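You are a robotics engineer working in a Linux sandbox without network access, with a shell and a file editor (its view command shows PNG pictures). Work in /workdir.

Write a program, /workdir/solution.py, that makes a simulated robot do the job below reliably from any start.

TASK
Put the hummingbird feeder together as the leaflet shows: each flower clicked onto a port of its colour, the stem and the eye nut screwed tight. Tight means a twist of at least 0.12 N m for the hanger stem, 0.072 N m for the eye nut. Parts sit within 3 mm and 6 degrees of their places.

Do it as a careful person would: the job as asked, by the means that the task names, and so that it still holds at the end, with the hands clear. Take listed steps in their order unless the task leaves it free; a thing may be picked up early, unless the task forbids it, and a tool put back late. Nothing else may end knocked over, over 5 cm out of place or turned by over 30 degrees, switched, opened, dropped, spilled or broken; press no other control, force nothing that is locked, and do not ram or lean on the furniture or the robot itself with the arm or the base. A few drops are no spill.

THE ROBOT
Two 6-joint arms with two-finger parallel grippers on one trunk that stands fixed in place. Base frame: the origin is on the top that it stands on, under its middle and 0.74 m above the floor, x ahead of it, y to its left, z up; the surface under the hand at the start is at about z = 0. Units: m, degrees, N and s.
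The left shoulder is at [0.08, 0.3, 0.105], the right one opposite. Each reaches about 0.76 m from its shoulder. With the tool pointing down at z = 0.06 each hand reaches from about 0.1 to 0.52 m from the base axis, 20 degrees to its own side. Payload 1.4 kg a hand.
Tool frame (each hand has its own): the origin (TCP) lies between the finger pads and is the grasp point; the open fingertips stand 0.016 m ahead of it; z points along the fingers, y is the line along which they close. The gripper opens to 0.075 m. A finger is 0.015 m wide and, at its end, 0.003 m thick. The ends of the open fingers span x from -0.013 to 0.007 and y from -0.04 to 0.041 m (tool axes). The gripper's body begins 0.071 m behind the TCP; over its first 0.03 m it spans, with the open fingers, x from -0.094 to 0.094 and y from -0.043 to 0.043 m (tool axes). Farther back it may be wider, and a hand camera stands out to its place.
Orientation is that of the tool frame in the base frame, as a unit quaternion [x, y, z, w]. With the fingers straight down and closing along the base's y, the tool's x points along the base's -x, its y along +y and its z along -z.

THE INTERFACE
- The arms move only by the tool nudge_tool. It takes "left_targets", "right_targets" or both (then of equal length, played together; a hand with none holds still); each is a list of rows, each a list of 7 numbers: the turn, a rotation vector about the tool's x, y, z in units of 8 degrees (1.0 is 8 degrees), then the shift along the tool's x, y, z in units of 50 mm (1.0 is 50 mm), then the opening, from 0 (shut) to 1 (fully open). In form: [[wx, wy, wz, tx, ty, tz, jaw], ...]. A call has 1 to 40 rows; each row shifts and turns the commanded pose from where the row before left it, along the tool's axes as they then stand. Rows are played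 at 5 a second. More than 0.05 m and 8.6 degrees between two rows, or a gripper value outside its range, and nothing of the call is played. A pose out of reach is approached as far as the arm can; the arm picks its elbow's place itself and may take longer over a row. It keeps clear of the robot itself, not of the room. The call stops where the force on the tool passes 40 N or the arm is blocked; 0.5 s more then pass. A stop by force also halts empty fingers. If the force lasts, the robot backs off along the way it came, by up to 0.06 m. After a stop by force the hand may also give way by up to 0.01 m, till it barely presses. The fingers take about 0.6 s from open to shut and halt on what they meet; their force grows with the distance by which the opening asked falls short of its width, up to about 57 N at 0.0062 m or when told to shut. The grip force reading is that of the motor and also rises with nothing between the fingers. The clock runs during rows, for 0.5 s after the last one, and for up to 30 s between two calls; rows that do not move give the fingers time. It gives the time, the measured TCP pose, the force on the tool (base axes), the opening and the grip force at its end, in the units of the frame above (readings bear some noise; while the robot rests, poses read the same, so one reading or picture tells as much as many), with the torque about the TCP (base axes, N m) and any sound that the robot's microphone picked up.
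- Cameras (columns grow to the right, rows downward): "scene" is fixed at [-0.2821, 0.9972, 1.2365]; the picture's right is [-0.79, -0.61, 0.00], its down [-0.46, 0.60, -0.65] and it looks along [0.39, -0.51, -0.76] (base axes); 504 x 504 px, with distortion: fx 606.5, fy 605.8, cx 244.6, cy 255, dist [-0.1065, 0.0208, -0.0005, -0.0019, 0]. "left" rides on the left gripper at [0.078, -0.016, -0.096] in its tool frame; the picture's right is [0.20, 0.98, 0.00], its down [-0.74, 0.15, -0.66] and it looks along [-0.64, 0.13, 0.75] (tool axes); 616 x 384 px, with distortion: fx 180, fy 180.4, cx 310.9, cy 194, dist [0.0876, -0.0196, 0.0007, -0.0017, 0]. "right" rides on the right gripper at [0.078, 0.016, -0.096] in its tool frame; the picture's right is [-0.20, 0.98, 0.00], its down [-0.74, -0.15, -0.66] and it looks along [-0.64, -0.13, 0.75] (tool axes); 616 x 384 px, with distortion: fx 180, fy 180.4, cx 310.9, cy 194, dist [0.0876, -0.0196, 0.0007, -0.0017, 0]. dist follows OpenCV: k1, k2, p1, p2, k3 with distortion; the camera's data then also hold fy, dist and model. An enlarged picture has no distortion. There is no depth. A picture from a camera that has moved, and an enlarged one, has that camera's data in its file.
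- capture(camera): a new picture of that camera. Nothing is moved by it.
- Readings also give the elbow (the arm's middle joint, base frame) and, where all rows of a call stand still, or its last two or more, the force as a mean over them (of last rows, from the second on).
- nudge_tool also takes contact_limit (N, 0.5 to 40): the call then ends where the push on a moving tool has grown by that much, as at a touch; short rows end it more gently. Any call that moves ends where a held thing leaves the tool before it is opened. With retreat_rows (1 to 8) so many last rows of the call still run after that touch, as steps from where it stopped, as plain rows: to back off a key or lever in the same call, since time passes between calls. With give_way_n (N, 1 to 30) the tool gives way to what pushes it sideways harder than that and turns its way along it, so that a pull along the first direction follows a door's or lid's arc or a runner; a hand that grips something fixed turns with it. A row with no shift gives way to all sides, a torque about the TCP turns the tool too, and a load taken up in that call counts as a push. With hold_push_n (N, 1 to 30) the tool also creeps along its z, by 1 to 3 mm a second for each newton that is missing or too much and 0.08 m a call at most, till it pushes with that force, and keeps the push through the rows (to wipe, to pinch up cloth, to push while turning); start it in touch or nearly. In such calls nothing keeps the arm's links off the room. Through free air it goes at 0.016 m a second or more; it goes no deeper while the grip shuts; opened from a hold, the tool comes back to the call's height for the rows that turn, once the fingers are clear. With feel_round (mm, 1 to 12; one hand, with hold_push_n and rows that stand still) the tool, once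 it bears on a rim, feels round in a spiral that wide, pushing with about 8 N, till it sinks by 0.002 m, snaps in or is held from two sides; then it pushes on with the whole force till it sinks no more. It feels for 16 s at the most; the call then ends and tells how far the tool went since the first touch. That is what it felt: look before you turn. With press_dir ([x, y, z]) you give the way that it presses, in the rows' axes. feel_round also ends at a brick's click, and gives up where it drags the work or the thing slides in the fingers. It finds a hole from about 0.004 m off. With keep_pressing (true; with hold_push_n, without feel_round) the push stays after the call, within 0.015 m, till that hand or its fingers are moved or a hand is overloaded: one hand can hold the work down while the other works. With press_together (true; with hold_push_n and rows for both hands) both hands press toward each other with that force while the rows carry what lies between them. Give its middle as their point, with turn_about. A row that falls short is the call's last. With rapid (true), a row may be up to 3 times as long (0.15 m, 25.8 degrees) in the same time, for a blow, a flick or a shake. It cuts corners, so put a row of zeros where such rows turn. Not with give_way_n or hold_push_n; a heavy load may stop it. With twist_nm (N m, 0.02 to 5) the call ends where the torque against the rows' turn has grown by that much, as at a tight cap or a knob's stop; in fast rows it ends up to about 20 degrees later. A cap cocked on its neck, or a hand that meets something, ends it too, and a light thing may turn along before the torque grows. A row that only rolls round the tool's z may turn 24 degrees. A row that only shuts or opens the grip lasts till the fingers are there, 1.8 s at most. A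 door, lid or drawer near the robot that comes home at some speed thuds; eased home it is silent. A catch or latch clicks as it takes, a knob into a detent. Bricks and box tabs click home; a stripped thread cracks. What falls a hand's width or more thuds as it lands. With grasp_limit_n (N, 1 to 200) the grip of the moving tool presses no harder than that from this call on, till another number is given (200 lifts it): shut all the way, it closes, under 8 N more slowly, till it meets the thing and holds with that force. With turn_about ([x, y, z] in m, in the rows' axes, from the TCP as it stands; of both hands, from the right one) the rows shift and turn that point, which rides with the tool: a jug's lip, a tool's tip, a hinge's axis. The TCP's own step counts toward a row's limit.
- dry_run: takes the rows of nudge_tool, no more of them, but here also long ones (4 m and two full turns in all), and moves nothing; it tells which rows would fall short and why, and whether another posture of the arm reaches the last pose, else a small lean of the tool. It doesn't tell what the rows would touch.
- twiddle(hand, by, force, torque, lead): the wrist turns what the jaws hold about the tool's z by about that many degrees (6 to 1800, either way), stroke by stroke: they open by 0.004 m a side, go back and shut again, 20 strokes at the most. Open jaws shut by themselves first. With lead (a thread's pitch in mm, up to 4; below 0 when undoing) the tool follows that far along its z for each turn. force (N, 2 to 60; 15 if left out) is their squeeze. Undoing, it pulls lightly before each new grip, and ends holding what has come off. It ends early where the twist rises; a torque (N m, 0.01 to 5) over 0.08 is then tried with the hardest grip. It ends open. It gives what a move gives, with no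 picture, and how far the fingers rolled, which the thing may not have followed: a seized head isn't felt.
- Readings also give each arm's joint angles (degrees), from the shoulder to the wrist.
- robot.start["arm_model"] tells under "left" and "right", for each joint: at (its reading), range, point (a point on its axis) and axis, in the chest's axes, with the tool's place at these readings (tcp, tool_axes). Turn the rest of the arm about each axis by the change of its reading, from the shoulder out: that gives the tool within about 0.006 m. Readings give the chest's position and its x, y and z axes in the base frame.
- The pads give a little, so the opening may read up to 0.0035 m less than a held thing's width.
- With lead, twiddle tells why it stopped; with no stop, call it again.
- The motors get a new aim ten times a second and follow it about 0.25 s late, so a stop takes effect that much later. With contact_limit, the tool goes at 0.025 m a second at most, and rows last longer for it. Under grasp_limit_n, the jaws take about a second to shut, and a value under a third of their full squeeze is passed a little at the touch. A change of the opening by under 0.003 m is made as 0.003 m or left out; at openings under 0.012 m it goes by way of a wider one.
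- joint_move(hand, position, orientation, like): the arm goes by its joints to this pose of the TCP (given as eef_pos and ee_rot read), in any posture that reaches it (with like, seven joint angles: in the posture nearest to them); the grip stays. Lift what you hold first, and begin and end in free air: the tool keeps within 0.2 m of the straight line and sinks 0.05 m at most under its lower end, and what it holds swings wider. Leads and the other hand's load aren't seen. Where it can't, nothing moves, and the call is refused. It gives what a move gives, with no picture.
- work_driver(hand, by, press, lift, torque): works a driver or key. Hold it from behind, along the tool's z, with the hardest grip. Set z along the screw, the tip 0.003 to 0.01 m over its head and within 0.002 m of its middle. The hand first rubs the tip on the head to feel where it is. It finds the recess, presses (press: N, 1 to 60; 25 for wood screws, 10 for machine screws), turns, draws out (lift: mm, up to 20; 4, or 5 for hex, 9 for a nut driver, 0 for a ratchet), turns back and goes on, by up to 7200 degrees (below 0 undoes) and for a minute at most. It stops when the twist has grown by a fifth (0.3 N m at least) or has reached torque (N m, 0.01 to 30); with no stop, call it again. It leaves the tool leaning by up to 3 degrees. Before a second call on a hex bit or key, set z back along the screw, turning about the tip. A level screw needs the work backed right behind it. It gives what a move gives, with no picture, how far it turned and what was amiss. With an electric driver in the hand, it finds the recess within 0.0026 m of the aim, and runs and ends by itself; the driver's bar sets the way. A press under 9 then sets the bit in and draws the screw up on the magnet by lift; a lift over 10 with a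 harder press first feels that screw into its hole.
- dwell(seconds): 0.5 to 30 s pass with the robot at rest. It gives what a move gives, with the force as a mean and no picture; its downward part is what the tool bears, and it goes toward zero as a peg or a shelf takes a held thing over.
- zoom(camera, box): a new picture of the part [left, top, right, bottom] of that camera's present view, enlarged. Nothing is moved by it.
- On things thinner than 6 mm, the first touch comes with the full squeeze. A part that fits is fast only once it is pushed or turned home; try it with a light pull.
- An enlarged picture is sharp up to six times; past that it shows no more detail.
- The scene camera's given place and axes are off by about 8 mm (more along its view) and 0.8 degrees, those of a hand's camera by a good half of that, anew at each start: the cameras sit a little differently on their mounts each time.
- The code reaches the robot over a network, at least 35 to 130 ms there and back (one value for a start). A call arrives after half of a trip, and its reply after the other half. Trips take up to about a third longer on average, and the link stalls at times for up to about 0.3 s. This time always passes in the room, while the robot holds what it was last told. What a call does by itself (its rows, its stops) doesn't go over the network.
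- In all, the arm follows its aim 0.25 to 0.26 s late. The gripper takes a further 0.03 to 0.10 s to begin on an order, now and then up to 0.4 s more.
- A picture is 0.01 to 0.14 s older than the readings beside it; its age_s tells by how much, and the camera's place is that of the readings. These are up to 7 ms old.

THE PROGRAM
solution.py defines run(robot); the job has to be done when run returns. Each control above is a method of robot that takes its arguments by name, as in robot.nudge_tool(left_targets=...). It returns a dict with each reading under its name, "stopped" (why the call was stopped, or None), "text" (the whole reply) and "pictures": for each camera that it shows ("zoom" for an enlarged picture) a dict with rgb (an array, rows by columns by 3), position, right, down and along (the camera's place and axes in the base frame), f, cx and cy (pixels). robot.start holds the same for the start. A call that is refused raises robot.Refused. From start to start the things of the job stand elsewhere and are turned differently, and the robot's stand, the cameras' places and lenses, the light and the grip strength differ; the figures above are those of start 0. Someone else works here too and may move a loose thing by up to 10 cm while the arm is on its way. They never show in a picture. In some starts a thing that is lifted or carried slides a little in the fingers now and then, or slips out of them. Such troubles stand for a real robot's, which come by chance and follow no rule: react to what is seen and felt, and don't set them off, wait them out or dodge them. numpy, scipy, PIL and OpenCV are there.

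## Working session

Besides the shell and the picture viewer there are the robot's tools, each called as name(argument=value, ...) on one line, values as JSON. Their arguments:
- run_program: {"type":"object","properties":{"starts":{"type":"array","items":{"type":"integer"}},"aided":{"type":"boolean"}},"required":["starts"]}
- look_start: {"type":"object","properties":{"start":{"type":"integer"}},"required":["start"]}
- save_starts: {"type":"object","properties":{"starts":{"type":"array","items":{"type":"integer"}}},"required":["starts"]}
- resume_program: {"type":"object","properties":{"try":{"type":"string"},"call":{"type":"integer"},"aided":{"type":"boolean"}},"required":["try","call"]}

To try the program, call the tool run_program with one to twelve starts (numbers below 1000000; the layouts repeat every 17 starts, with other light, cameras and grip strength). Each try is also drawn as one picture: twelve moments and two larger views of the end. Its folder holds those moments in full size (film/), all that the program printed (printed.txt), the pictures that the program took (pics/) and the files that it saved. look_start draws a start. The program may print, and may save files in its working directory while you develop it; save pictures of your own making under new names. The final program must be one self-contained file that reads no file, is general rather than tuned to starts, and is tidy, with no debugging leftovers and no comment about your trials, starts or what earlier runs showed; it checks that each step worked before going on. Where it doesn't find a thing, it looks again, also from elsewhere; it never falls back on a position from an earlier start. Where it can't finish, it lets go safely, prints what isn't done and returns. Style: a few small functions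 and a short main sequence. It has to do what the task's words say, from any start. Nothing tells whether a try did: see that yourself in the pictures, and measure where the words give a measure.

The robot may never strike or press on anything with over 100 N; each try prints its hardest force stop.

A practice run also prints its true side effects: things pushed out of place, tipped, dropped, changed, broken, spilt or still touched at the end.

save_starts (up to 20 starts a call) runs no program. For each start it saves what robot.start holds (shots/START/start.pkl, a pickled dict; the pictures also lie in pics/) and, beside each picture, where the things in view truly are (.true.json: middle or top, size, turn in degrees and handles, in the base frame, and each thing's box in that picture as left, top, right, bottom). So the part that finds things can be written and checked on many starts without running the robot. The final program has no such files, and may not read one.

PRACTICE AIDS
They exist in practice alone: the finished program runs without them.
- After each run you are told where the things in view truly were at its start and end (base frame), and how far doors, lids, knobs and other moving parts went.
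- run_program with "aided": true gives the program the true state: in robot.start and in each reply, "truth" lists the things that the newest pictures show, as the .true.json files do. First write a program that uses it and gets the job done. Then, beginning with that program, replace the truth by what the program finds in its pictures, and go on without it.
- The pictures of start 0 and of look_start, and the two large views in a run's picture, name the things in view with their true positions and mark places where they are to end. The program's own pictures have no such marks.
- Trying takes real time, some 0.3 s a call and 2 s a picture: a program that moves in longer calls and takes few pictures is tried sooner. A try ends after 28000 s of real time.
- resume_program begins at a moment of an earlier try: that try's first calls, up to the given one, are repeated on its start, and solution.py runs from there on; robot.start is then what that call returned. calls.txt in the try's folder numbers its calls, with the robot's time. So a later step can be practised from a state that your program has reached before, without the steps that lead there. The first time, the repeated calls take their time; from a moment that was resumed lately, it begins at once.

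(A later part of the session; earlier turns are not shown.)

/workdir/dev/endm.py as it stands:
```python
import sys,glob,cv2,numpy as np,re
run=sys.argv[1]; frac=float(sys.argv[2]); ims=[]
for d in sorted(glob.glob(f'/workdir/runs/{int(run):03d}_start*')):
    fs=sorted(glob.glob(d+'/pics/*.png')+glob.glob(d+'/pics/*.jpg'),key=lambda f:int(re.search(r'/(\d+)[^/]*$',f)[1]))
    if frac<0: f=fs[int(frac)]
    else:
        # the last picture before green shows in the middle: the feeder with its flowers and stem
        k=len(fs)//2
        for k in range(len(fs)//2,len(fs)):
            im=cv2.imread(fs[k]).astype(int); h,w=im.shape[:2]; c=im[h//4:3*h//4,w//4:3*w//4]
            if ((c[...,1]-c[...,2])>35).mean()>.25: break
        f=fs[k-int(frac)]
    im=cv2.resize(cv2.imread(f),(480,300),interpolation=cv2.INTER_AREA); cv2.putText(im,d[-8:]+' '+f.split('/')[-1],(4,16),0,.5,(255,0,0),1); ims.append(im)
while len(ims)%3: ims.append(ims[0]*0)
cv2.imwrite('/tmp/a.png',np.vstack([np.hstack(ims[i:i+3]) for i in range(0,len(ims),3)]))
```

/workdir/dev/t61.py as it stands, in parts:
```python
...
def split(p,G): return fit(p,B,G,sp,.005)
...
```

run_program(starts=[153,154,155,156,157,158,159,160,161,162,163,164])

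```text
start 153: the program ran to its end; ended at 1063 s after 846 calls; force stops 0; side effects: none; picture: runs/038_start153/film.png
truly, at the start (base frame, m): nectar basin middle [0.288, 0.194, 0.042], turned -93.0 degrees; perch ring middle [0.297, 0.489, 0.006], turned -83.0 degrees; feeder cover middle [0.279, -0.076, 0.011], turned -96.0 degrees; sealing ring middle [0.01, 0.469, 0.004], turned -52.0 degrees; rain guard middle [0.457, 0.111, 0.014], turned -86.0 degrees; ant moat middle [0.441, -0.027, 0.013], turned -74.0 degrees; yellow feeding flower middle [0.575, -0.065, 0.006], turned 72.0 degrees; yellow feeding flower middle [0.327, -0.225, 0.006], turned -50.0 degrees; white feeding flower middle [0.155, 0.148, 0.006], turned -115.0 degrees; yellow feeding flower middle [0.457, -0.183, 0.006], turned 39.0 degrees; white feeding flower middle [0.069, 0.102, 0.006], turned -110.0 degrees; hanger stem middle [0.295, 0.66, 0.061], turned -90.0 degrees; eye nut middle [0.425, 0.733, 0.013], turned 108.0 degrees; leaflet middle [0.614, 0.452, 0.133], turned -85.0 degrees; notched upright middle [0.365, -0.715, 0.043], turned -82.0 degrees
truly, at the end (base frame, m): nectar basin middle [0.26, 0.026, 0.042], turned -112.0 degrees; perch ring middle [0.261, 0.026, 0.036], turned 144.0 degrees; feeder cover middle [0.261, 0.026, 0.053], turned 177.0 degrees; rain guard middle [0.26, 0.025, 0.142], turned -129.0 degrees; ant moat middle [0.26, 0.025, 0.169], turned -52.0 degrees; yellow feeding flower middle [0.305, -0.002, 0.054], turned -42.0 degrees; white feeding flower middle [0.308, 0.051, 0.054], turned -106.0 degrees; yellow feeding flower middle [0.213, 0.002, 0.054], turned -46.0 degrees; white feeding flower middle [0.258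, -0.027, 0.054], turned -159.0 degrees; white feeding flower middle [0.216, 0.055, 0.054], turned -158.0 degrees; eye nut middle [0.26, 0.026, 0.202], turned 27.0 degrees; notched upright middle [0.365, -0.715, 0.043], turned -82.0 degrees; treat cup middle [0.135, -0.77, 0.018], turned -90.0 degrees; notched upright middle [0.365, -0.79, 0.043], turned -96.0 degrees; leaflet middle [0.614, 0.452, 0.133], turned -85.0 degrees
The feeder is put together.

start 154: the program ran to its end; ended at 977 s after 743 calls; force stops 1, the hardest at 40 N; side effects: none; picture: runs/038_start154/film.png
truly, at the start (base frame, m): nectar basin middle [0.258, -0.185, 0.042], turned 174.0 degrees; perch ring middle [0.245, 0.098, 0.006], turned 172.0 degrees; feeder cover middle [0.123, -0.473, 0.011], turned -96.0 degrees; sealing ring middle [0.307, 0.342, 0.004], turned 32.0 degrees; rain guard middle [0.455, -0.381, 0.014], turned -57.0 degrees; ant moat middle [0.183, -0.672, 0.013], turned -84.0 degrees; yellow feeding flower middle [0.319, -0.56, 0.006], turned 1.0 degrees; white feeding flower middle [0.34, -0.649, 0.006], turned -96.0 degrees; yellow feeding flower middle [0.293, -0.474, 0.006], turned -79.0 degrees; white feeding flower middle [0.406, -0.65, 0.006], turned -8.0 degrees; yellow feeding flower middle [0.499, -0.606, 0.006], turned 159.0 degrees; white feeding flower middle [0.136, -0.337, 0.006], turned -126.0 degrees; hanger stem middle [0.333, 0.266, 0.061], turned -93.0 degrees; eye nut middle [0.419, 0.038, 0.013], turned -1.0 degrees; leaflet middle [0.585, 0.007, 0.133], turned -101.0 degrees
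truly, at the end (base frame, m): nectar basin middle [0.239, 0.025, 0.042], turned -165.0 degrees; perch ring middle [0.239, 0.025, 0.036], turned 174.0 degrees; feeder cover middle [0.239, 0.025, 0.053], turned 33.0 degrees; sealing ring middle [0.239, 0.025, 0.068], turned -111.0 degrees; rain guard middle [0.238, 0.024, 0.142], turned 8.0 degrees; ant moat middle [0.238, 0.024, 0.169], turned 28.0 degrees; yellow feeding flower middle [0.268, -0.02, 0.054], turned 81.0 degrees; white feeding flower middle [0.21, 0.069, 0.054], turned 17.0 degrees; yellow feeding flower middle [0.186, 0.022, 0.054], turned 10.0 degrees; white feeding flower middle [0.215, -0.023, 0.054], turned 38.0 degrees; hanger stem middle [0.239, 0.025, 0.132], turned 165.0 degrees; eye nut middle [0.239, 0.025, 0.202], turned -116.0 degrees
The feeder is put together.

start 155: the program ran to its end; ended at 977 s after 793 calls; force stops 0; side effects: none; picture: runs/038_start155/film.png
truly, at the start (base frame, m): nectar basin middle [0.274, 0.04, 0.042], turned -68.0 degrees; perch ring middle [0.303, 0.274, 0.006], turned 89.0 degrees; feeder cover middle [0.278, -0.187, 0.011], turned 91.0 degrees; sealing ring middle [0.144, 0.43, 0.004], turned -49.0 degrees; rain guard middle [0.551, -0.089, 0.014], turned -136.0 degrees; ant moat middle [0.412, -0.296, 0.013], turned -16.0 degrees; yellow feeding flower middle [0.435, -0.421, 0.006], turned -79.0 degrees; white feeding flower middle [0.151, -0.265, 0.006], turned 47.0 degrees; yellow feeding flower middle [0.212, -0.308, 0.006], turned -4.0 degrees; white feeding flower middle [0.537, -0.29, 0.006], turned -71.0 degrees; yellow feeding flower middle [0.221, -0.372, 0.006], turned -177.0 degrees; white feeding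 flower middle [0.101, -0.061, 0.006], turned 81.0 degrees; hanger stem middle [0.308, 0.418, 0.061], turned -119.0 degrees; eye nut middle [0.231, 0.486, 0.013], turned 149.0 degrees; leaflet middle [0.574, 0.27, 0.133], turned -100.0 degrees
truly, at the end (base frame, m): nectar basin middle [0.23, 0.025, 0.042], turned -103.0 degrees; perch ring middle [0.231, 0.026, 0.036], turned -11.0 degrees; feeder cover middle [0.23, 0.025, 0.053], turned 90.0 degrees; rain guard middle [0.231, 0.025, 0.142], turned -124.0 degrees; ant moat middle [0.231, 0.024, 0.169], turned 94.0 degrees; yellow feeding flower middle [0.283, 0.025, 0.054], turned -34.0 degrees; white feeding flower middle [0.256, -0.021, 0.054], turned 18.0 degrees; yellow feeding flower middle [0.203, -0.021, 0.054], turned 79.0 degrees; white feeding flower middle [0.256, 0.071, 0.054], turned -34.0 degrees; white feeding flower middle [0.177, 0.025, 0.054], turned 90.0 degrees; hanger stem middle [0.23, 0.025, 0.132], turned 104.0 degrees; eye nut middle [0.23, 0.025, 0.202], turned -27.0 degrees; leaflet middle [0.574, 0.27, 0.133], turned -100.0 degrees
The feeder is put together.

start 156: the program ran to its end; ended at 1075 s after 796 calls; force stops 0; side effects: none; picture: runs/038_start156/film.png
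truly, at the start (base frame, m): nectar basin middle [0.365, -0.157, 0.042], turned -179.0 degrees; perch ring middle [0.24, 0.104, 0.006], turned 82.0 degrees; feeder cover middle [0.232, -0.418, 0.011], turned -53.0 degrees; sealing ring middle [0.452, 0.136, 0.004], turned -126.0 degrees; rain guard middle [0.587, -0.308, 0.014], turned 75.0 degrees; ant moat middle [0.5, -0.454, 0.013], turned 171.0 degrees; yellow feeding flower middle [0.18, -0.578, 0.006], turned 147.0 degrees; white feeding flower middle [0.245, -0.696, 0.006], turned 165.0 degrees; yellow feeding flower middle [0.406, -0.496, 0.006], turned 154.0 degrees; white feeding flower middle [0.494, -0.595, 0.006], turned -105.0 degrees; yellow feeding flower middle [0.601, -0.483, 0.006], turned -34.0 degrees; white feeding flower middle [0.199, -0.639, 0.006], turned 139.0 degrees; hanger stem middle [0.427, 0.22, 0.061], turned -84.0 degrees; eye nut middle [0.351, 0.331, 0.013], turned -173.0 degrees; leaflet middle [0.603, 0.032, 0.133], turned -86.0 degrees
truly, at the end (base frame, m): nectar basin middle [0.228, 0.023, 0.042], turned -177.0 degrees; perch ring middle [0.227, 0.024, 0.036], turned 31.0 degrees; feeder cover middle [0.227, 0.023, 0.053], turned 30.0 degrees; sealing ring middle [0.227, 0.023, 0.068], turned 138.0 degrees; rain guard middle [0.228, 0.024, 0.142], turned 134.0 degrees; ant moat middle [0.228, 0.023, 0.169], turned -61.0 degrees; yellow feeding flower middle [0.254, -0.023, 0.054], turned -116.0 degrees; white feeding flower middle [0.28, 0.023, 0.054], turned -116.0 degrees; yellow feeding flower middle [0.174, 0.023, 0.054], turned -117.0 degrees; white feeding flower middle [0.201, -0.023, 0.054], turned -116.0 degrees; hanger stem middle [0.228, 0.023, 0.132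], turned 163.0 degrees; eye nut middle [0.228, 0.023, 0.202], turned -11.0 degrees
The feeder is put together.

start 157: the program ran to its end; ended at 1075 s after 873 calls; force stops 1, the hardest at 40 N; side effects: none; picture: runs/038_start157/film.png
truly, at the start (base frame, m): nectar basin middle [0.278, -0.224, 0.042], turned -87.0 degrees; perch ring middle [0.301, 0.008, 0.006], turned -76.0 degrees; feeder cover middle [0.235, -0.45, 0.011], turned -70.0 degrees; sealing ring middle [0.123, -0.054, 0.004], turned 161.0 degrees; rain guard middle [0.462, -0.369, 0.014], turned -95.0 degrees; ant moat middle [0.418, -0.504, 0.013], turned -79.0 degrees; yellow feeding flower middle [0.401, -0.589, 0.006], turned 157.0 degrees; white feeding flower middle [0.113, -0.589, 0.006], turned 178.0 degrees; yellow feeding flower middle [0.291, -0.688, 0.006], turned -142.0 degrees; white feeding flower middle [0.043, -0.443, 0.006], turned 107.0 degrees; yellow feeding flower middle [0.278, -0.611, 0.006], turned 2.0 degrees; white feeding flower middle [0.444, -0.67, 0.006], turned 65.0 degrees; hanger stem middle [0.218, 0.206, 0.061], turned -129.0 degrees; eye nut middle [0.061, 0.106, 0.013], turned -164.0 degrees; leaflet middle [0.571, -0.076, 0.133], turned -89.0 degrees
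truly, at the end (base frame, m): nectar basin middle [0.259, 0.04, 0.042], turned -64.0 degrees; perch ring middle [0.259, 0.04, 0.036], turned -87.0 degrees; feeder cover middle [0.259, 0.04, 0.053], turned 19.0 degrees; rain guard middle [0.26, 0.039, 0.142], turned -33.0 degrees; ant moat middle [0.26, 0.039, 0.169], turned -3.0 degrees; yellow feeding flower middle [0.207, 0.05, 0.054], turned -128.0 degrees; white feeding flower middle [0.241, 0.09, 0.054], turned -150.0 degrees; yellow feeding flower middle [0.293, 0.08, 0.054], turned -17.0 degrees; white feeding flower middle [0.224, 0.0, 0.054], turned -180.0 degrees; yellow feeding flower middle [0.276, -0.011, 0.054], turned 108.0 degrees; eye nut middle [0.259, 0.04, 0.202], turned -166.0 degrees
The feeder is put together.

start 158: the program ran to its end; ended at 1154 s after 911 calls; force stops 0; side effects: none; picture: runs/038_start158/film.png
truly, at the start (base frame, m): nectar basin middle [0.257, 0.265, 0.042], turned -97.0 degrees; perch ring middle [0.136, 0.527, 0.006], turned 65.0 degrees; feeder cover middle [0.185, 0.057, 0.011], turned -103.0 degrees; sealing ring middle [0.031, 0.749, 0.004], turned -169.0 degrees; rain guard middle [0.522, 0.183, 0.014], turned 138.0 degrees; ant moat middle [0.454, 0.007, 0.013], turned 89.0 degrees; yellow feeding flower middle [0.304, -0.275, 0.006], turned 73.0 degrees; yellow feeding flower middle [0.333, -0.064, 0.006], turned 46.0 degrees; white feeding flower middle [0.259, -0.081, 0.006], turned -89.0 degrees; yellow feeding flower middle [0.141, -0.117, 0.006], turned 165.0 degrees; white feeding flower middle [0.419, -0.205, 0.006], turned 9.0 degrees; hanger stem middle [0.322, 0.574, 0.061], turned -96.0 degrees; eye nut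 middle [0.387, 0.729, 0.013], turned -171.0 degrees; leaflet middle [0.558, 0.52, 0.133], turned -89.0 degrees; notched upright middle [0.315, -0.665, 0.043], turned -82.0 degrees; green treat drum middle [0.205, -0.675, 0.019], turned -83.0 degrees
truly, at the end (base frame, m): nectar basin middle [0.261, 0.093, 0.042], turned -179.0 degrees; perch ring middle [0.262, 0.093, 0.036], turned -92.0 degrees; feeder cover middle [0.26, 0.092, 0.053], turned -129.0 degrees; rain guard middle [0.261, 0.092, 0.142], turned 66.0 degrees; ant moat middle [0.261, 0.092, 0.169], turned 61.0 degrees; yellow feeding flower middle [0.31, 0.111, 0.054], turned 90.0 degrees; white feeding flower middle [0.269, 0.145, 0.054], turned -72.0 degrees; yellow feeding flower middle [0.252, 0.04, 0.054], turned 20.0 degrees; white feeding flower middle [0.211, 0.074, 0.054], turned -146.0 degrees; yellow feeding flower middle [0.22, 0.126, 0.054], turned 63.0 degrees; white feeding flower middle [0.301, 0.059, 0.054], turned 18.0 degrees; hanger stem middle [0.261, 0.093, 0.132], turned 114.0 degrees; eye nut middle [0.261, 0.093, 0.202], turned -43.0 degrees; notched upright middle [0.315, -0.665, 0.043], turned -82.0 degrees; green treat drum middle [0.205, -0.675, 0.019], turned -83.0 degrees; notched upright middle [0.315, -0.74, 0.043], turned -96.0 degrees
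The feeder is put together.

start 159: the program ran to its end; ended at 1117 s after 892 calls; force stops 0; side effects: none; picture: runs/038_start159/film.png
truly, at the start (base frame, m): nectar basin middle [0.243, -0.113, 0.042], turned -169.0 degrees; perch ring middle [0.305, 0.149, 0.006], turned -169.0 degrees; feeder cover middle [0.224, -0.349, 0.011], turned -103.0 degrees; sealing ring middle [0.07, 0.049, 0.004], turned -76.0 degrees; rain guard middle [0.422, -0.28, 0.014], turned -91.0 degrees; ant moat middle [0.556, -0.466, 0.013], turned 136.0 degrees; yellow feeding flower middle [0.208, -0.51, 0.006], turned -169.0 degrees; white feeding flower middle [0.354, -0.42, 0.006], turned 2.0 degrees; yellow feeding flower middle [0.239, -0.604, 0.006], turned -29.0 degrees; white feeding flower middle [0.423, -0.433, 0.006], turned -144.0 degrees; yellow feeding flower middle [0.596, -0.221, 0.006], turned -34.0 degrees; white feeding flower middle [0.438, -0.085, 0.006], turned -121.0 degrees; hanger stem middle [0.342, 0.315, 0.061], turned -96.0 degrees; eye nut middle [0.048, 0.136, 0.013], turned 145.0 degrees; leaflet middle [0.626, 0.071, 0.133], turned -88.0 degrees
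truly, at the end (base frame, m): nectar basin middle [0.238, 0.026, 0.042], turned -157.0 degrees; perch ring middle [0.239, 0.026, 0.036], turned 162.0 degrees; feeder cover middle [0.238, 0.026, 0.053], turned -17.0 degrees; rain guard middle [0.239, 0.027, 0.142], turned -38.0 degrees; ant moat middle [0.237, 0.027, 0.169], turned -144.0 degrees; yellow feeding flower middle [0.201, 0.065, 0.054], turned -105.0 degrees; white feeding flower middle [0.274, -0.012, 0.054], turned 51.0 degrees; yellow feeding flower middle [0.289, 0.038, 0.054], turned 79.0 degrees; yellow feeding flower middle [0.222, -0.024, 0.054], turned -20.0 degrees; white feeding flower middle [0.186, 0.015, 0.054], turned -53.0 degrees; hanger stem middle [0.238, 0.026, 0.132], turned 173.0 degrees; eye nut middle [0.238, 0.026, 0.202], turned -25.0 degrees
The feeder is put together.

start 160: the program ran to its end; ended at 1035 s after 863 calls; force stops 0; side effects: none; picture: runs/038_start160/film.png
truly, at the start (base frame, m): nectar basin middle [0.175, -0.111, 0.042], turned -91.0 degrees; perch ring middle [0.29, 0.176, 0.006], turned 2.0 degrees; feeder cover middle [0.269, -0.325, 0.011], turned 97.0 degrees; sealing ring middle [0.146, 0.215, 0.004], turned 148.0 degrees; rain guard middle [0.445, -0.234, 0.014], turned -96.0 degrees; ant moat middle [0.547, -0.392, 0.013], turned -11.0 degrees; yellow feeding flower middle [0.112, -0.536, 0.006], turned -24.0 degrees; white feeding flower middle [0.122, -0.394, 0.006], turned -13.0 degrees; yellow feeding flower middle [0.232, -0.509, 0.006], turned -81.0 degrees; white feeding flower middle [0.56, -0.227, 0.006], turned 47.0 degrees; yellow feeding flower middle [0.339, -0.508, 0.006], turned 154.0 degrees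; white feeding flower middle [0.405, -0.462, 0.006], turned -52.0 degrees; hanger stem middle [0.248, 0.346, 0.061], turned -122.0 degrees; eye nut middle [0.125, 0.116, 0.013], turned -149.0 degrees; leaflet middle [0.584, 0.073, 0.133], turned -99.0 degrees
truly, at the end (base frame, m): nectar basin middle [0.236, 0.001, 0.042], turned -160.0 degrees; perch ring middle [0.237, 0.002, 0.036], turned -88.0 degrees; feeder cover middle [0.237, 0.002, 0.053], turned 92.0 degrees; rain guard middle [0.237, 0.002, 0.142], turned -70.0 degrees; ant moat middle [0.237, 0.001, 0.169], turned 152.0 degrees; yellow feeding flower middle [0.29, 0.004, 0.054], turned 8.0 degrees; white feeding flower middle [0.184, 0.0, 0.054], turned -19.0 degrees; yellow feeding flower middle [0.209, 0.046, 0.054], turned -11.0 degrees; eye nut middle [0.236, 0.001, 0.202], turned -148.0 degrees
The feeder is put together.

start 161: the program ran to its end; ended at 989 s after 784 calls; force stops 0; side effects: none; picture: runs/038_start161/film.png
truly, at the start (base frame, m): nectar basin middle [0.324, 0.216, 0.042], turned -106.0 degrees; perch ring middle [0.206, 0.494, 0.006], turned -4.0 degrees; feeder cover middle [0.204, -0.026, 0.011], turned 130.0 degrees; sealing ring middle [0.282, 0.725, 0.004], turned 33.0 degrees; rain guard middle [0.591, 0.073, 0.014], turned -134.0 degrees; ant moat middle [0.337, -0.304, 0.013], turned -46.0 degrees; yellow feeding flower middle [0.553, -0.189, 0.006], turned 82.0 degrees; white feeding flower middle [0.404, 0.032, 0.006], turned 149.0 degrees; yellow feeding flower middle [0.164, -0.178, 0.006], turned 5.0 degrees; white feeding flower middle [0.097, 0.179, 0.006], turned -9.0 degrees; yellow feeding flower middle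 [0.55, -0.043, 0.006], turned 83.0 degrees; white feeding flower middle [0.478, -0.061, 0.006], turned -112.0 degrees; hanger stem middle [0.391, 0.586, 0.061], turned -53.0 degrees; eye nut middle [0.343, 0.682, 0.013], turned -147.0 degrees; leaflet middle [0.624, 0.444, 0.133], turned -89.0 degrees; notched upright middle [0.365, -0.715, 0.043], turned -82.0 degrees
truly, at the end (base frame, m): nectar basin middle [0.243, 0.023, 0.042], turned -164.0 degrees; perch ring middle [0.243, 0.024, 0.036], turned -147.0 degrees; feeder cover middle [0.243, 0.024, 0.053], turned 129.0 degrees; rain guard middle [0.244, 0.023, 0.142], turned -178.0 degrees; ant moat middle [0.243, 0.024, 0.169], turned 18.0 degrees; yellow feeding flower middle [0.284, 0.057, 0.054], turned 109.0 degrees; white feeding flower middle [0.235, 0.076, 0.054], turned 102.0 degrees; yellow feeding flower middle [0.193, 0.043, 0.054], turned 37.0 degrees; yellow feeding flower middle [0.251, -0.029, 0.054], turned 69.0 degrees; white feeding flower middle [0.202, -0.01, 0.054], turned -74.0 degrees; hanger stem middle [0.243, 0.023, 0.132], turned 157.0 degrees; eye nut middle [0.243, 0.023, 0.202], turned 41.0 degrees; green treat drum middle [0.255, -0.725, 0.019], turned -83.0 degrees; notched upright middle [0.365, -0.715, 0.043], turned -82.0 degrees; treat cup middle [0.135, -0.77, 0.018], turned -90.0 degrees; notched upright middle [0.365, -0.79, 0.043], turned -96.0 degrees
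The feeder is put together.

start 162: the program ran to its end; ended at 986 s after 719 calls; force stops 0; side effects: none; picture: runs/038_start162/film.png
truly, at the start (base frame, m): nectar basin middle [0.304, -0.192, 0.042], turned -92.0 degrees; perch ring middle [0.26, 0.026, 0.006], turned 83.0 degrees; feeder cover middle [0.294, -0.401, 0.011], turned -76.0 degrees; sealing ring middle [0.176, 0.238, 0.004], turned 22.0 degrees; rain guard middle [0.524, -0.335, 0.014], turned 99.0 degrees; ant moat middle [0.469, -0.53, 0.013], turned 43.0 degrees; yellow feeding flower middle [0.129, -0.469, 0.006], turned -29.0 degrees; white feeding flower middle [0.315, -0.61, 0.006], turned -117.0 degrees; yellow feeding flower middle [0.394, -0.613, 0.006], turned 153.0 degrees; white feeding flower middle [0.027, -0.61, 0.006], turned 121.0 degrees; yellow feeding flower middle [0.303, -0.542, 0.006], turned -93.0 degrees; white feeding flower middle [0.122, -0.619, 0.006], turned 170.0 degrees; hanger stem middle [0.487, 0.229, 0.061], turned -56.0 degrees; eye nut middle [0.277, 0.287, 0.013], turned -5.0 degrees; leaflet middle [0.63, 0.039, 0.133], turned -87.0 degrees
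truly, at the end (base frame, m): nectar basin middle [0.226, 0.024, 0.042], turned -16.0 degrees; perch ring middle [0.225, 0.024, 0.036], turned 121.0 degrees; feeder cover middle [0.225, 0.025, 0.053], turned 41.0 degrees; rain guard middle [0.226, 0.025, 0.142], turned 137.0 degrees; ant moat middle [0.226, 0.024, 0.169], turned 165.0 degrees; yellow feeding flower middle [0.173, 0.015, 0.054], turned 77.0 degrees; white feeding flower middle [0.277, 0.035, 0.054], turned -25.0 degrees; yellow feeding flower middle [0.26, -0.015, 0.054], turned 6.0 degrees; hanger stem middle [0.226, 0.024, 0.132], turned -156.0 degrees; eye nut middle [0.226, 0.024, 0.202], turned -37.0 degrees
The feeder is put together.

start 163: the program ran to its end; ended at 947 s after 757 calls; force stops 0; side effects: none; picture: runs/038_start163/film.png
truly, at the start (base frame, m): nectar basin middle [0.262, 0.205, 0.042], turned -78.0 degrees; perch ring middle [0.353, 0.449, 0.006], turned 89.0 degrees; feeder cover middle [0.162, -0.01, 0.011], turned 164.0 degrees; sealing ring middle [0.064, 0.458, 0.004], turned 47.0 degrees; rain guard middle [0.451, 0.094, 0.014], turned -170.0 degrees; ant moat middle [0.517, -0.073, 0.013], turned 41.0 degrees; yellow feeding flower middle [0.186, -0.252, 0.006], turned -49.0 degrees; white feeding flower middle [0.128, -0.147, 0.006], turned 161.0 degrees; yellow feeding flower middle [0.444, -0.178, 0.006], turned 127.0 degrees; white feeding flower middle [0.247, -0.154, 0.006], turned 95.0 degrees; yellow feeding flower middle [0.34, -0.28, 0.006], turned 80.0 degrees; white feeding flower middle [0.254, -0.204, 0.006], turned 21.0 degrees; hanger stem middle [0.467, 0.587, 0.061], turned -74.0 degrees; eye nut middle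 [0.26, 0.6, 0.013], turned 61.0 degrees; leaflet middle [0.64, 0.389, 0.133], turned -90.0 degrees; notched upright middle [0.365, -0.715, 0.043], turned -82.0 degrees
truly, at the end (base frame, m): nectar basin middle [0.229, 0.017, 0.042], turned -133.0 degrees; perch ring middle [0.231, 0.018, 0.036], turned -26.0 degrees; feeder cover middle [0.23, 0.017, 0.053], turned 153.0 degrees; rain guard middle [0.229, 0.017, 0.142], turned 131.0 degrees; ant moat middle [0.229, 0.016, 0.169], turned 69.0 degrees; yellow feeding flower middle [0.177, 0.014, 0.054], turned 10.0 degrees; white feeding flower middle [0.206, -0.03, 0.054], turned 147.0 degrees; yellow feeding flower middle [0.259, -0.027, 0.054], turned 105.0 degrees; white feeding flower middle [0.201, 0.062, 0.054], turned 94.0 degrees; yellow feeding flower middle [0.254, 0.065, 0.054], turned -166.0 degrees; white feeding flower middle [0.283, 0.021, 0.054], turned -18.0 degrees; hanger stem middle [0.229, 0.017, 0.132], turned -173.0 degrees; eye nut middle [0.229, 0.017, 0.202], turned -19.0 degrees; green treat drum middle [0.255, -0.725, 0.019], turned -83.0 degrees; notched upright middle [0.365, -0.715, 0.043], turned -82.0 degrees; treat cup middle [0.135, -0.77, 0.018], turned -90.0 degrees
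The feeder is put together.

start 164: the program ran to its end; ended at 1018 s after 762 calls; force stops 0; side effects: none; picture: runs/038_start164/film.png
truly, at the start (base frame, m): nectar basin middle [0.27, -0.088, 0.042], turned -74.0 degrees; perch ring middle [0.289, 0.192, 0.006], turned -57.0 degrees; feeder cover middle [0.302, -0.322, 0.011], turned -166.0 degrees; sealing ring middle [0.379, 0.397, 0.004], turned 32.0 degrees; rain guard middle [0.495, -0.226, 0.014], turned -151.0 degrees; ant moat middle [0.563, -0.379, 0.013], turned 56.0 degrees; yellow feeding flower middle [0.121, -0.185, 0.006], turned -72.0 degrees; white feeding flower middle [0.266, -0.462, 0.006], turned -41.0 degrees; yellow feeding flower middle [0.256, -0.546, 0.006], turned -150.0 degrees; white feeding flower middle [0.206, -0.6, 0.006], turned 64.0 degrees; yellow feeding flower middle [0.473, -0.515, 0.006], turned -167.0 degrees; white feeding flower middle [0.051, -0.452, 0.006], turned -24.0 degrees; hanger stem middle [0.29, 0.369, 0.061], turned -72.0 degrees; eye nut middle [0.476, 0.159, 0.013], turned 132.0 degrees; leaflet middle [0.625, 0.092, 0.133], turned -91.0 degrees
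truly, at the end (base frame, m): nectar basin middle [0.255, 0.02, 0.042], turned -77.0 degrees; perch ring middle [0.255, 0.022, 0.036], turned -132.0 degrees; feeder cover middle [0.255, 0.02, 0.053], turned -131.0 degrees; sealing ring middle [0.255, 0.021, 0.068], turned -104.0 degrees; rain guard middle [0.256, 0.02, 0.142], turned -111.0 degrees; ant moat middle [0.255, 0.02, 0.169], turned 148.0 degrees; white feeding flower middle [0.205, 0.003, 0.054], turned 66.0 degrees; yellow feeding flower middle [0.215, 0.055, 0.054], turned -47.0 degrees; yellow feeding flower middle [0.305, 0.037, 0.054], turned -87.0 degrees; hanger stem middle [0.255, 0.02, 0.132], turned -162.0 degrees; eye nut middle [0.255, 0.02, 0.202], turned -128.0 degrees
The feeder is put together.
```

```bash
cd /workdir/dev; cmp /workdir/solution.py /workdir/dev/clean_035.py && echo same; wc -l /workdir/solution.py; python3 endm.py 38 2; ls -la /tmp/a.png; grep -n "open(\|truth\|pickle\|imwrite\|\.save(" /workdir/solution.py | head
```

```text
same
1623 /workdir/solution.py
-rw-r--r-- 1 agent agent 2578676 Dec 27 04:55 /tmp/a.png
```

View /tmp/a.png

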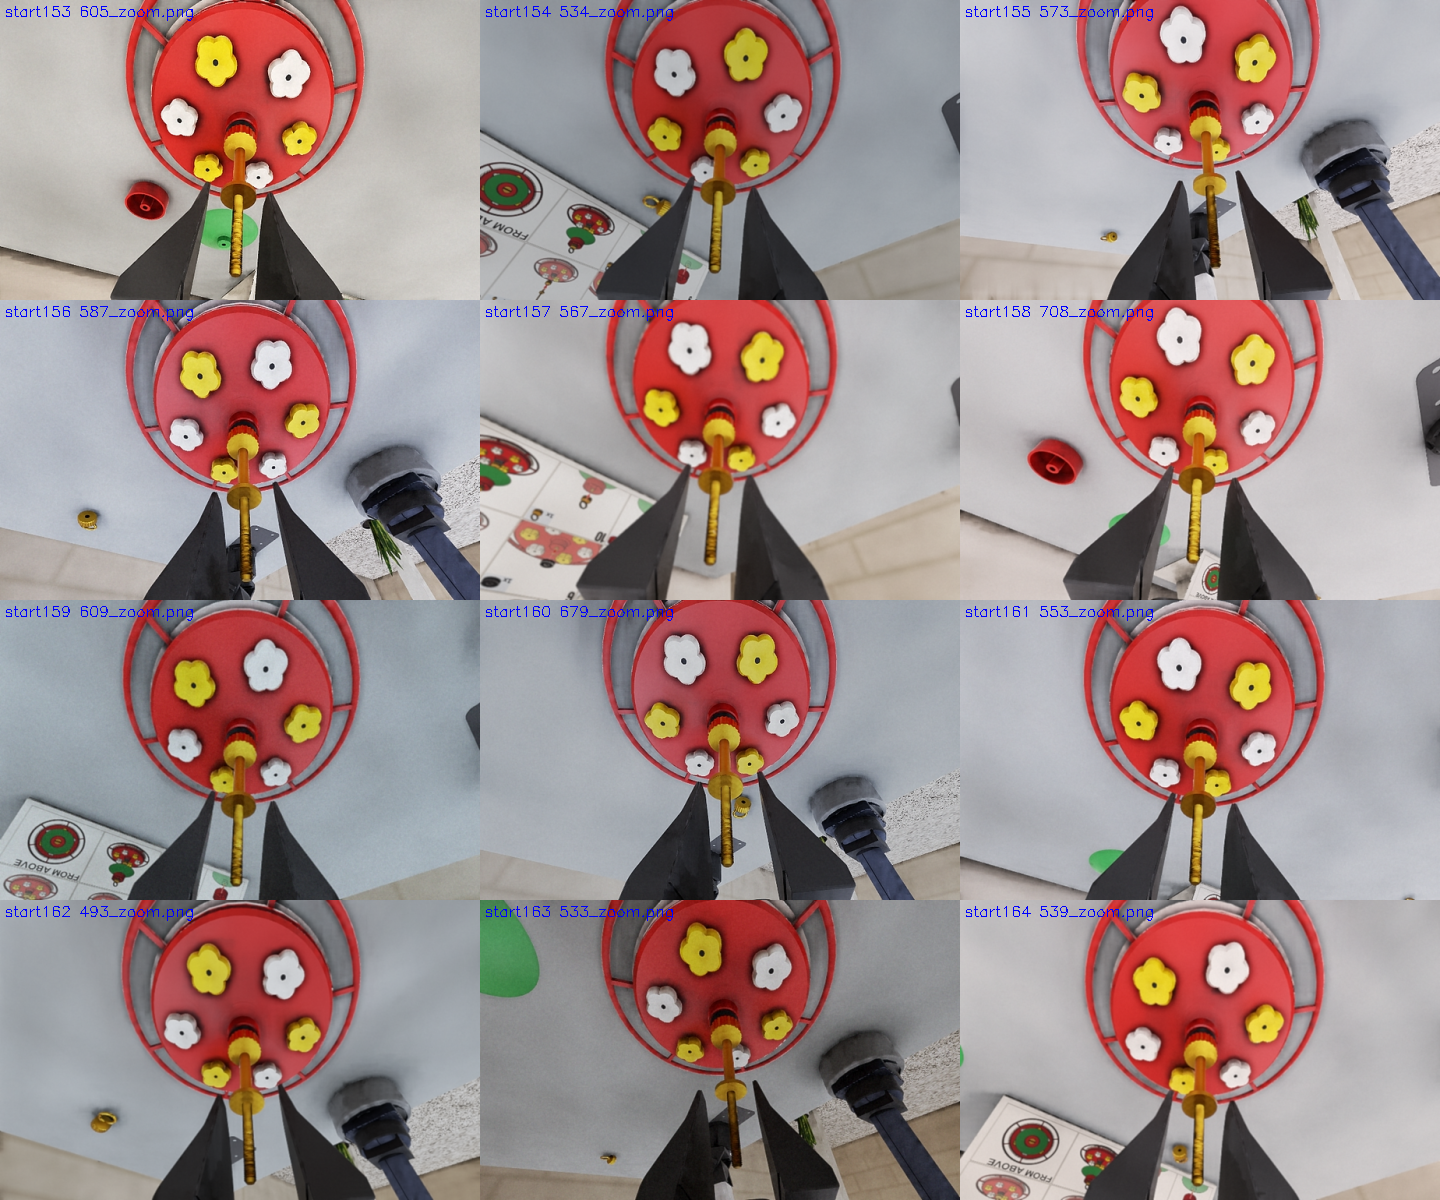

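```bash
cd /workdir/dev; cat endm.py; ls -t *.py | head -20; ls -d /workdir/*/ | head; ls /workdir/tries 2>/dev/null | tail -14
```

```text
import sys,glob,cv2,numpy as np,re
run=sys.argv[1]; frac=float(sys.argv[2]); ims=[]
for d in sorted(glob.glob(f'/workdir/runs/{int(run):03d}_start*')):
    fs=sorted(glob.glob(d+'/pics/*.png')+glob.glob(d+'/pics/*.jpg'),key=lambda f:int(re.search(r'/(\d+)[^/]*$',f)[1]))
    if frac<0: f=fs[int(frac)]
    else:
        # the last picture before green shows in the middle: the feeder with its flowers and stem
        k=len(fs)//2
        for k in range(len(fs)//2,len(fs)):
            im=cv2.imread(fs[k]).astype(int); h,w=im.shape[:2]; c=im[h//4:3*h//4,w//4:3*w//4]
            if ((c[...,1]-c[...,2])>35).mean()>.25: break
        f=fs[k-int(frac)]
    im=cv2.resize(cv2.imread(f),(480,300),interpolation=cv2.INTER_AREA); cv2.putText(im,d[-8:]+' '+f.split('/')[-1],(4,16),0,.5,(255,0,0),1); ims.append(im)
while len(ims)%3: ims.append(ims[0]*0)
cv2.imwrite('/tmp/a.png',np.vstack([np.hstack(ims[i:i+3]) for i in range(0,len(ims),3)]))
t84.py
t83.py
t82.py
x15.py
t81.py
t80.py
endm2.py
endm.py
clean_035.py
p1_kin.py
p3_vision.py
unused.py
t79.py
t78.py
x14.py
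p6_pick.py
x13.py
t18.py
t77.py
h_dev.py
/workdir/dev/
/workdir/pics/
/workdir/runs/
/workdir/shots/
/workdir/start0/
```

```bash
cd /workdir/dev; cat endm2.py; ls /workdir/runs | tail -14; ls /workdir/runs/038_start153; cat /workdir/runs/038_start15[347]/printed.txt
```

```text
import sys,glob,cv2,numpy as np,re
run=sys.argv[1]; ims=[]
for d in sorted(glob.glob(f'/workdir/runs/{int(run):03d}_start*')):
    fs=sorted(glob.glob(d+'/pics/*.png'),key=lambda f:int(re.search(r'/(\d+)[^/]*$',f)[1]))
    # pictures full of the red cover, grouped into visits; show the last one of the fourth visit after the survey
    red=[]
    for f in fs[30:]:
        im=cv2.imread(f).astype(int); red.append(((im[...,2]-im[...,1])>60).mean())
    red=np.array(red)>.13; ends=[k for k in range(len(red)-3) if red[k] and not red[k+1:k+4].any()]
    f=fs[30+ends[int(sys.argv[2])]]
    im=cv2.resize(cv2.imread(f),(400,250),interpolation=cv2.INTER_AREA); cv2.putText(im,d[-8:]+' '+f.split('/')[-1],(4,16),0,.5,(255,0,0),1); ims.append(im)
while len(ims)%3: ims.append(ims[0]*0)
cv2.imwrite('/tmp/a.png',np.vstack([np.hstack(ims[i:i+3]) for i in range(0,len(ims),3)]))
037_start8
037_start9
038_start153
038_start154
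038_start155
038_start156
038_start157
038_start158
038_start159
038_start160
038_start161
038_start162
038_start163
038_start164
calls.txt
film
film.png
pics
printed.txt
solution.py
The feeder is put together.
The feeder is put together.
The feeder is put together.
```

```bash
cd /workdir/dev; python3 endm2.py 38 4; cp /tmp/a.png /tmp/b.png; python3 - <<'E'
import glob,cv2,numpy as np
ims=[]
for d in sorted(glob.glob('/workdir/runs/038_start*')):
    fs=sorted(glob.glob(d+'/film/*'))
    im=cv2.imread(fs[-1]); im=cv2.resize(im,(400,int(400*im.shape[0]/im.shape[1])),interpolation=cv2.INTER_AREA)
    cv2.putText(im,d[-8:]+' '+fs[-1].split('/')[-1],(4,16),0,.5,(255,0,0),1); ims.append(im)
cv2.imwrite('/tmp/c.png',np.vstack([np.hstack(ims[i:i+4]) for i in range(0,12,4)]))
print(fs)
E
```

```text
['/workdir/runs/038_start164/film/00_0s.png', '/workdir/runs/038_start164/film/01_57s.png', '/workdir/runs/038_start164/film/02_91s.png', '/workdir/runs/038_start164/film/03_130s.png', '/workdir/runs/038_start164/film/04_181s.png', '/workdir/runs/038_start164/film/05_258s.png', '/workdir/runs/038_start164/film/06_319s.png', '/workdir/runs/038_start164/film/07_446s.png', '/workdir/runs/038_start164/film/08_613s.png', '/workdir/runs/038_start164/film/09_763s.png', '/workdir/runs/038_start164/film/10_897s.png', '/workdir/runs/038_start164/film/11_1018s.png']
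```

View /tmp/b.png

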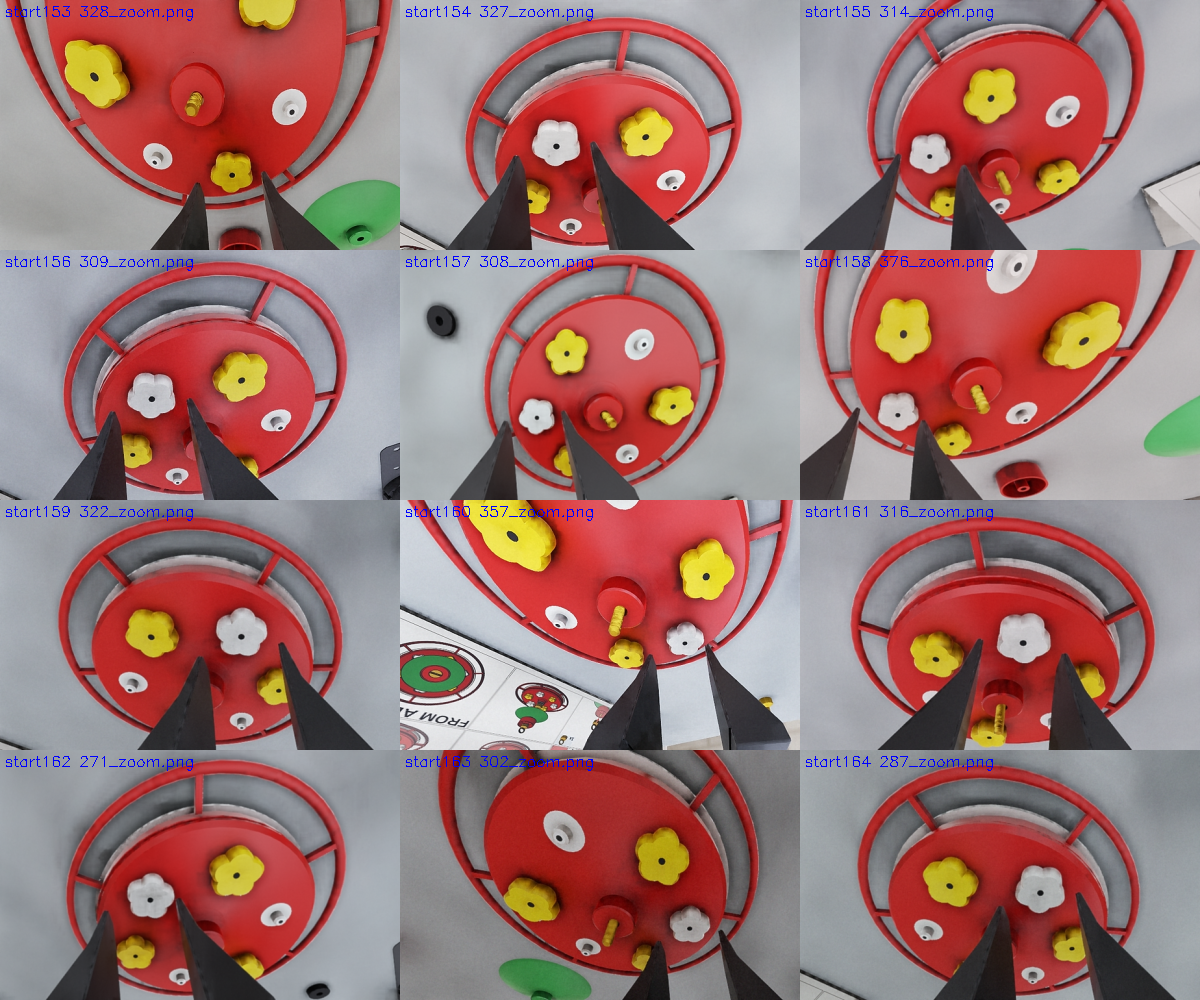

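View /tmp/c.png

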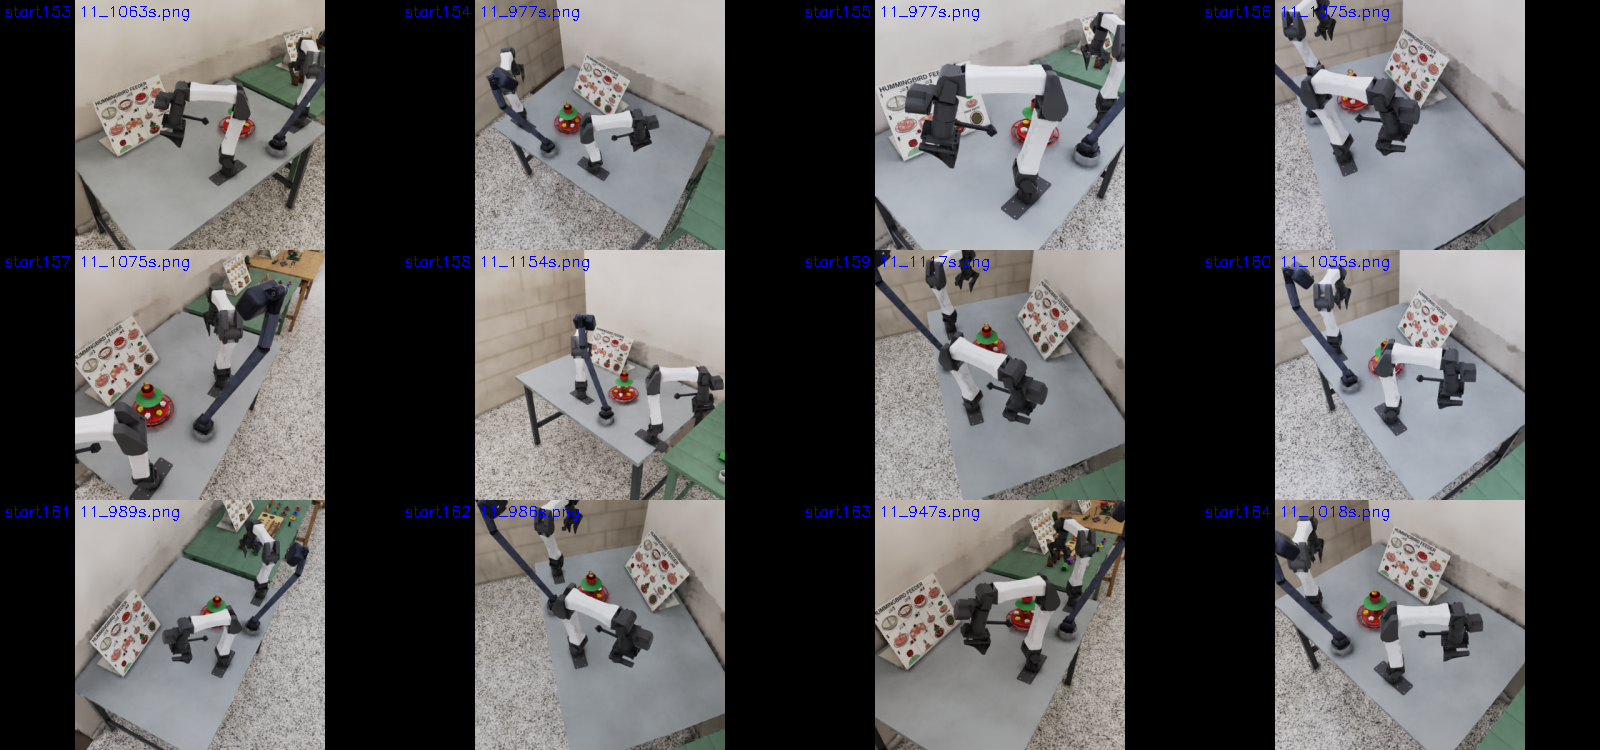

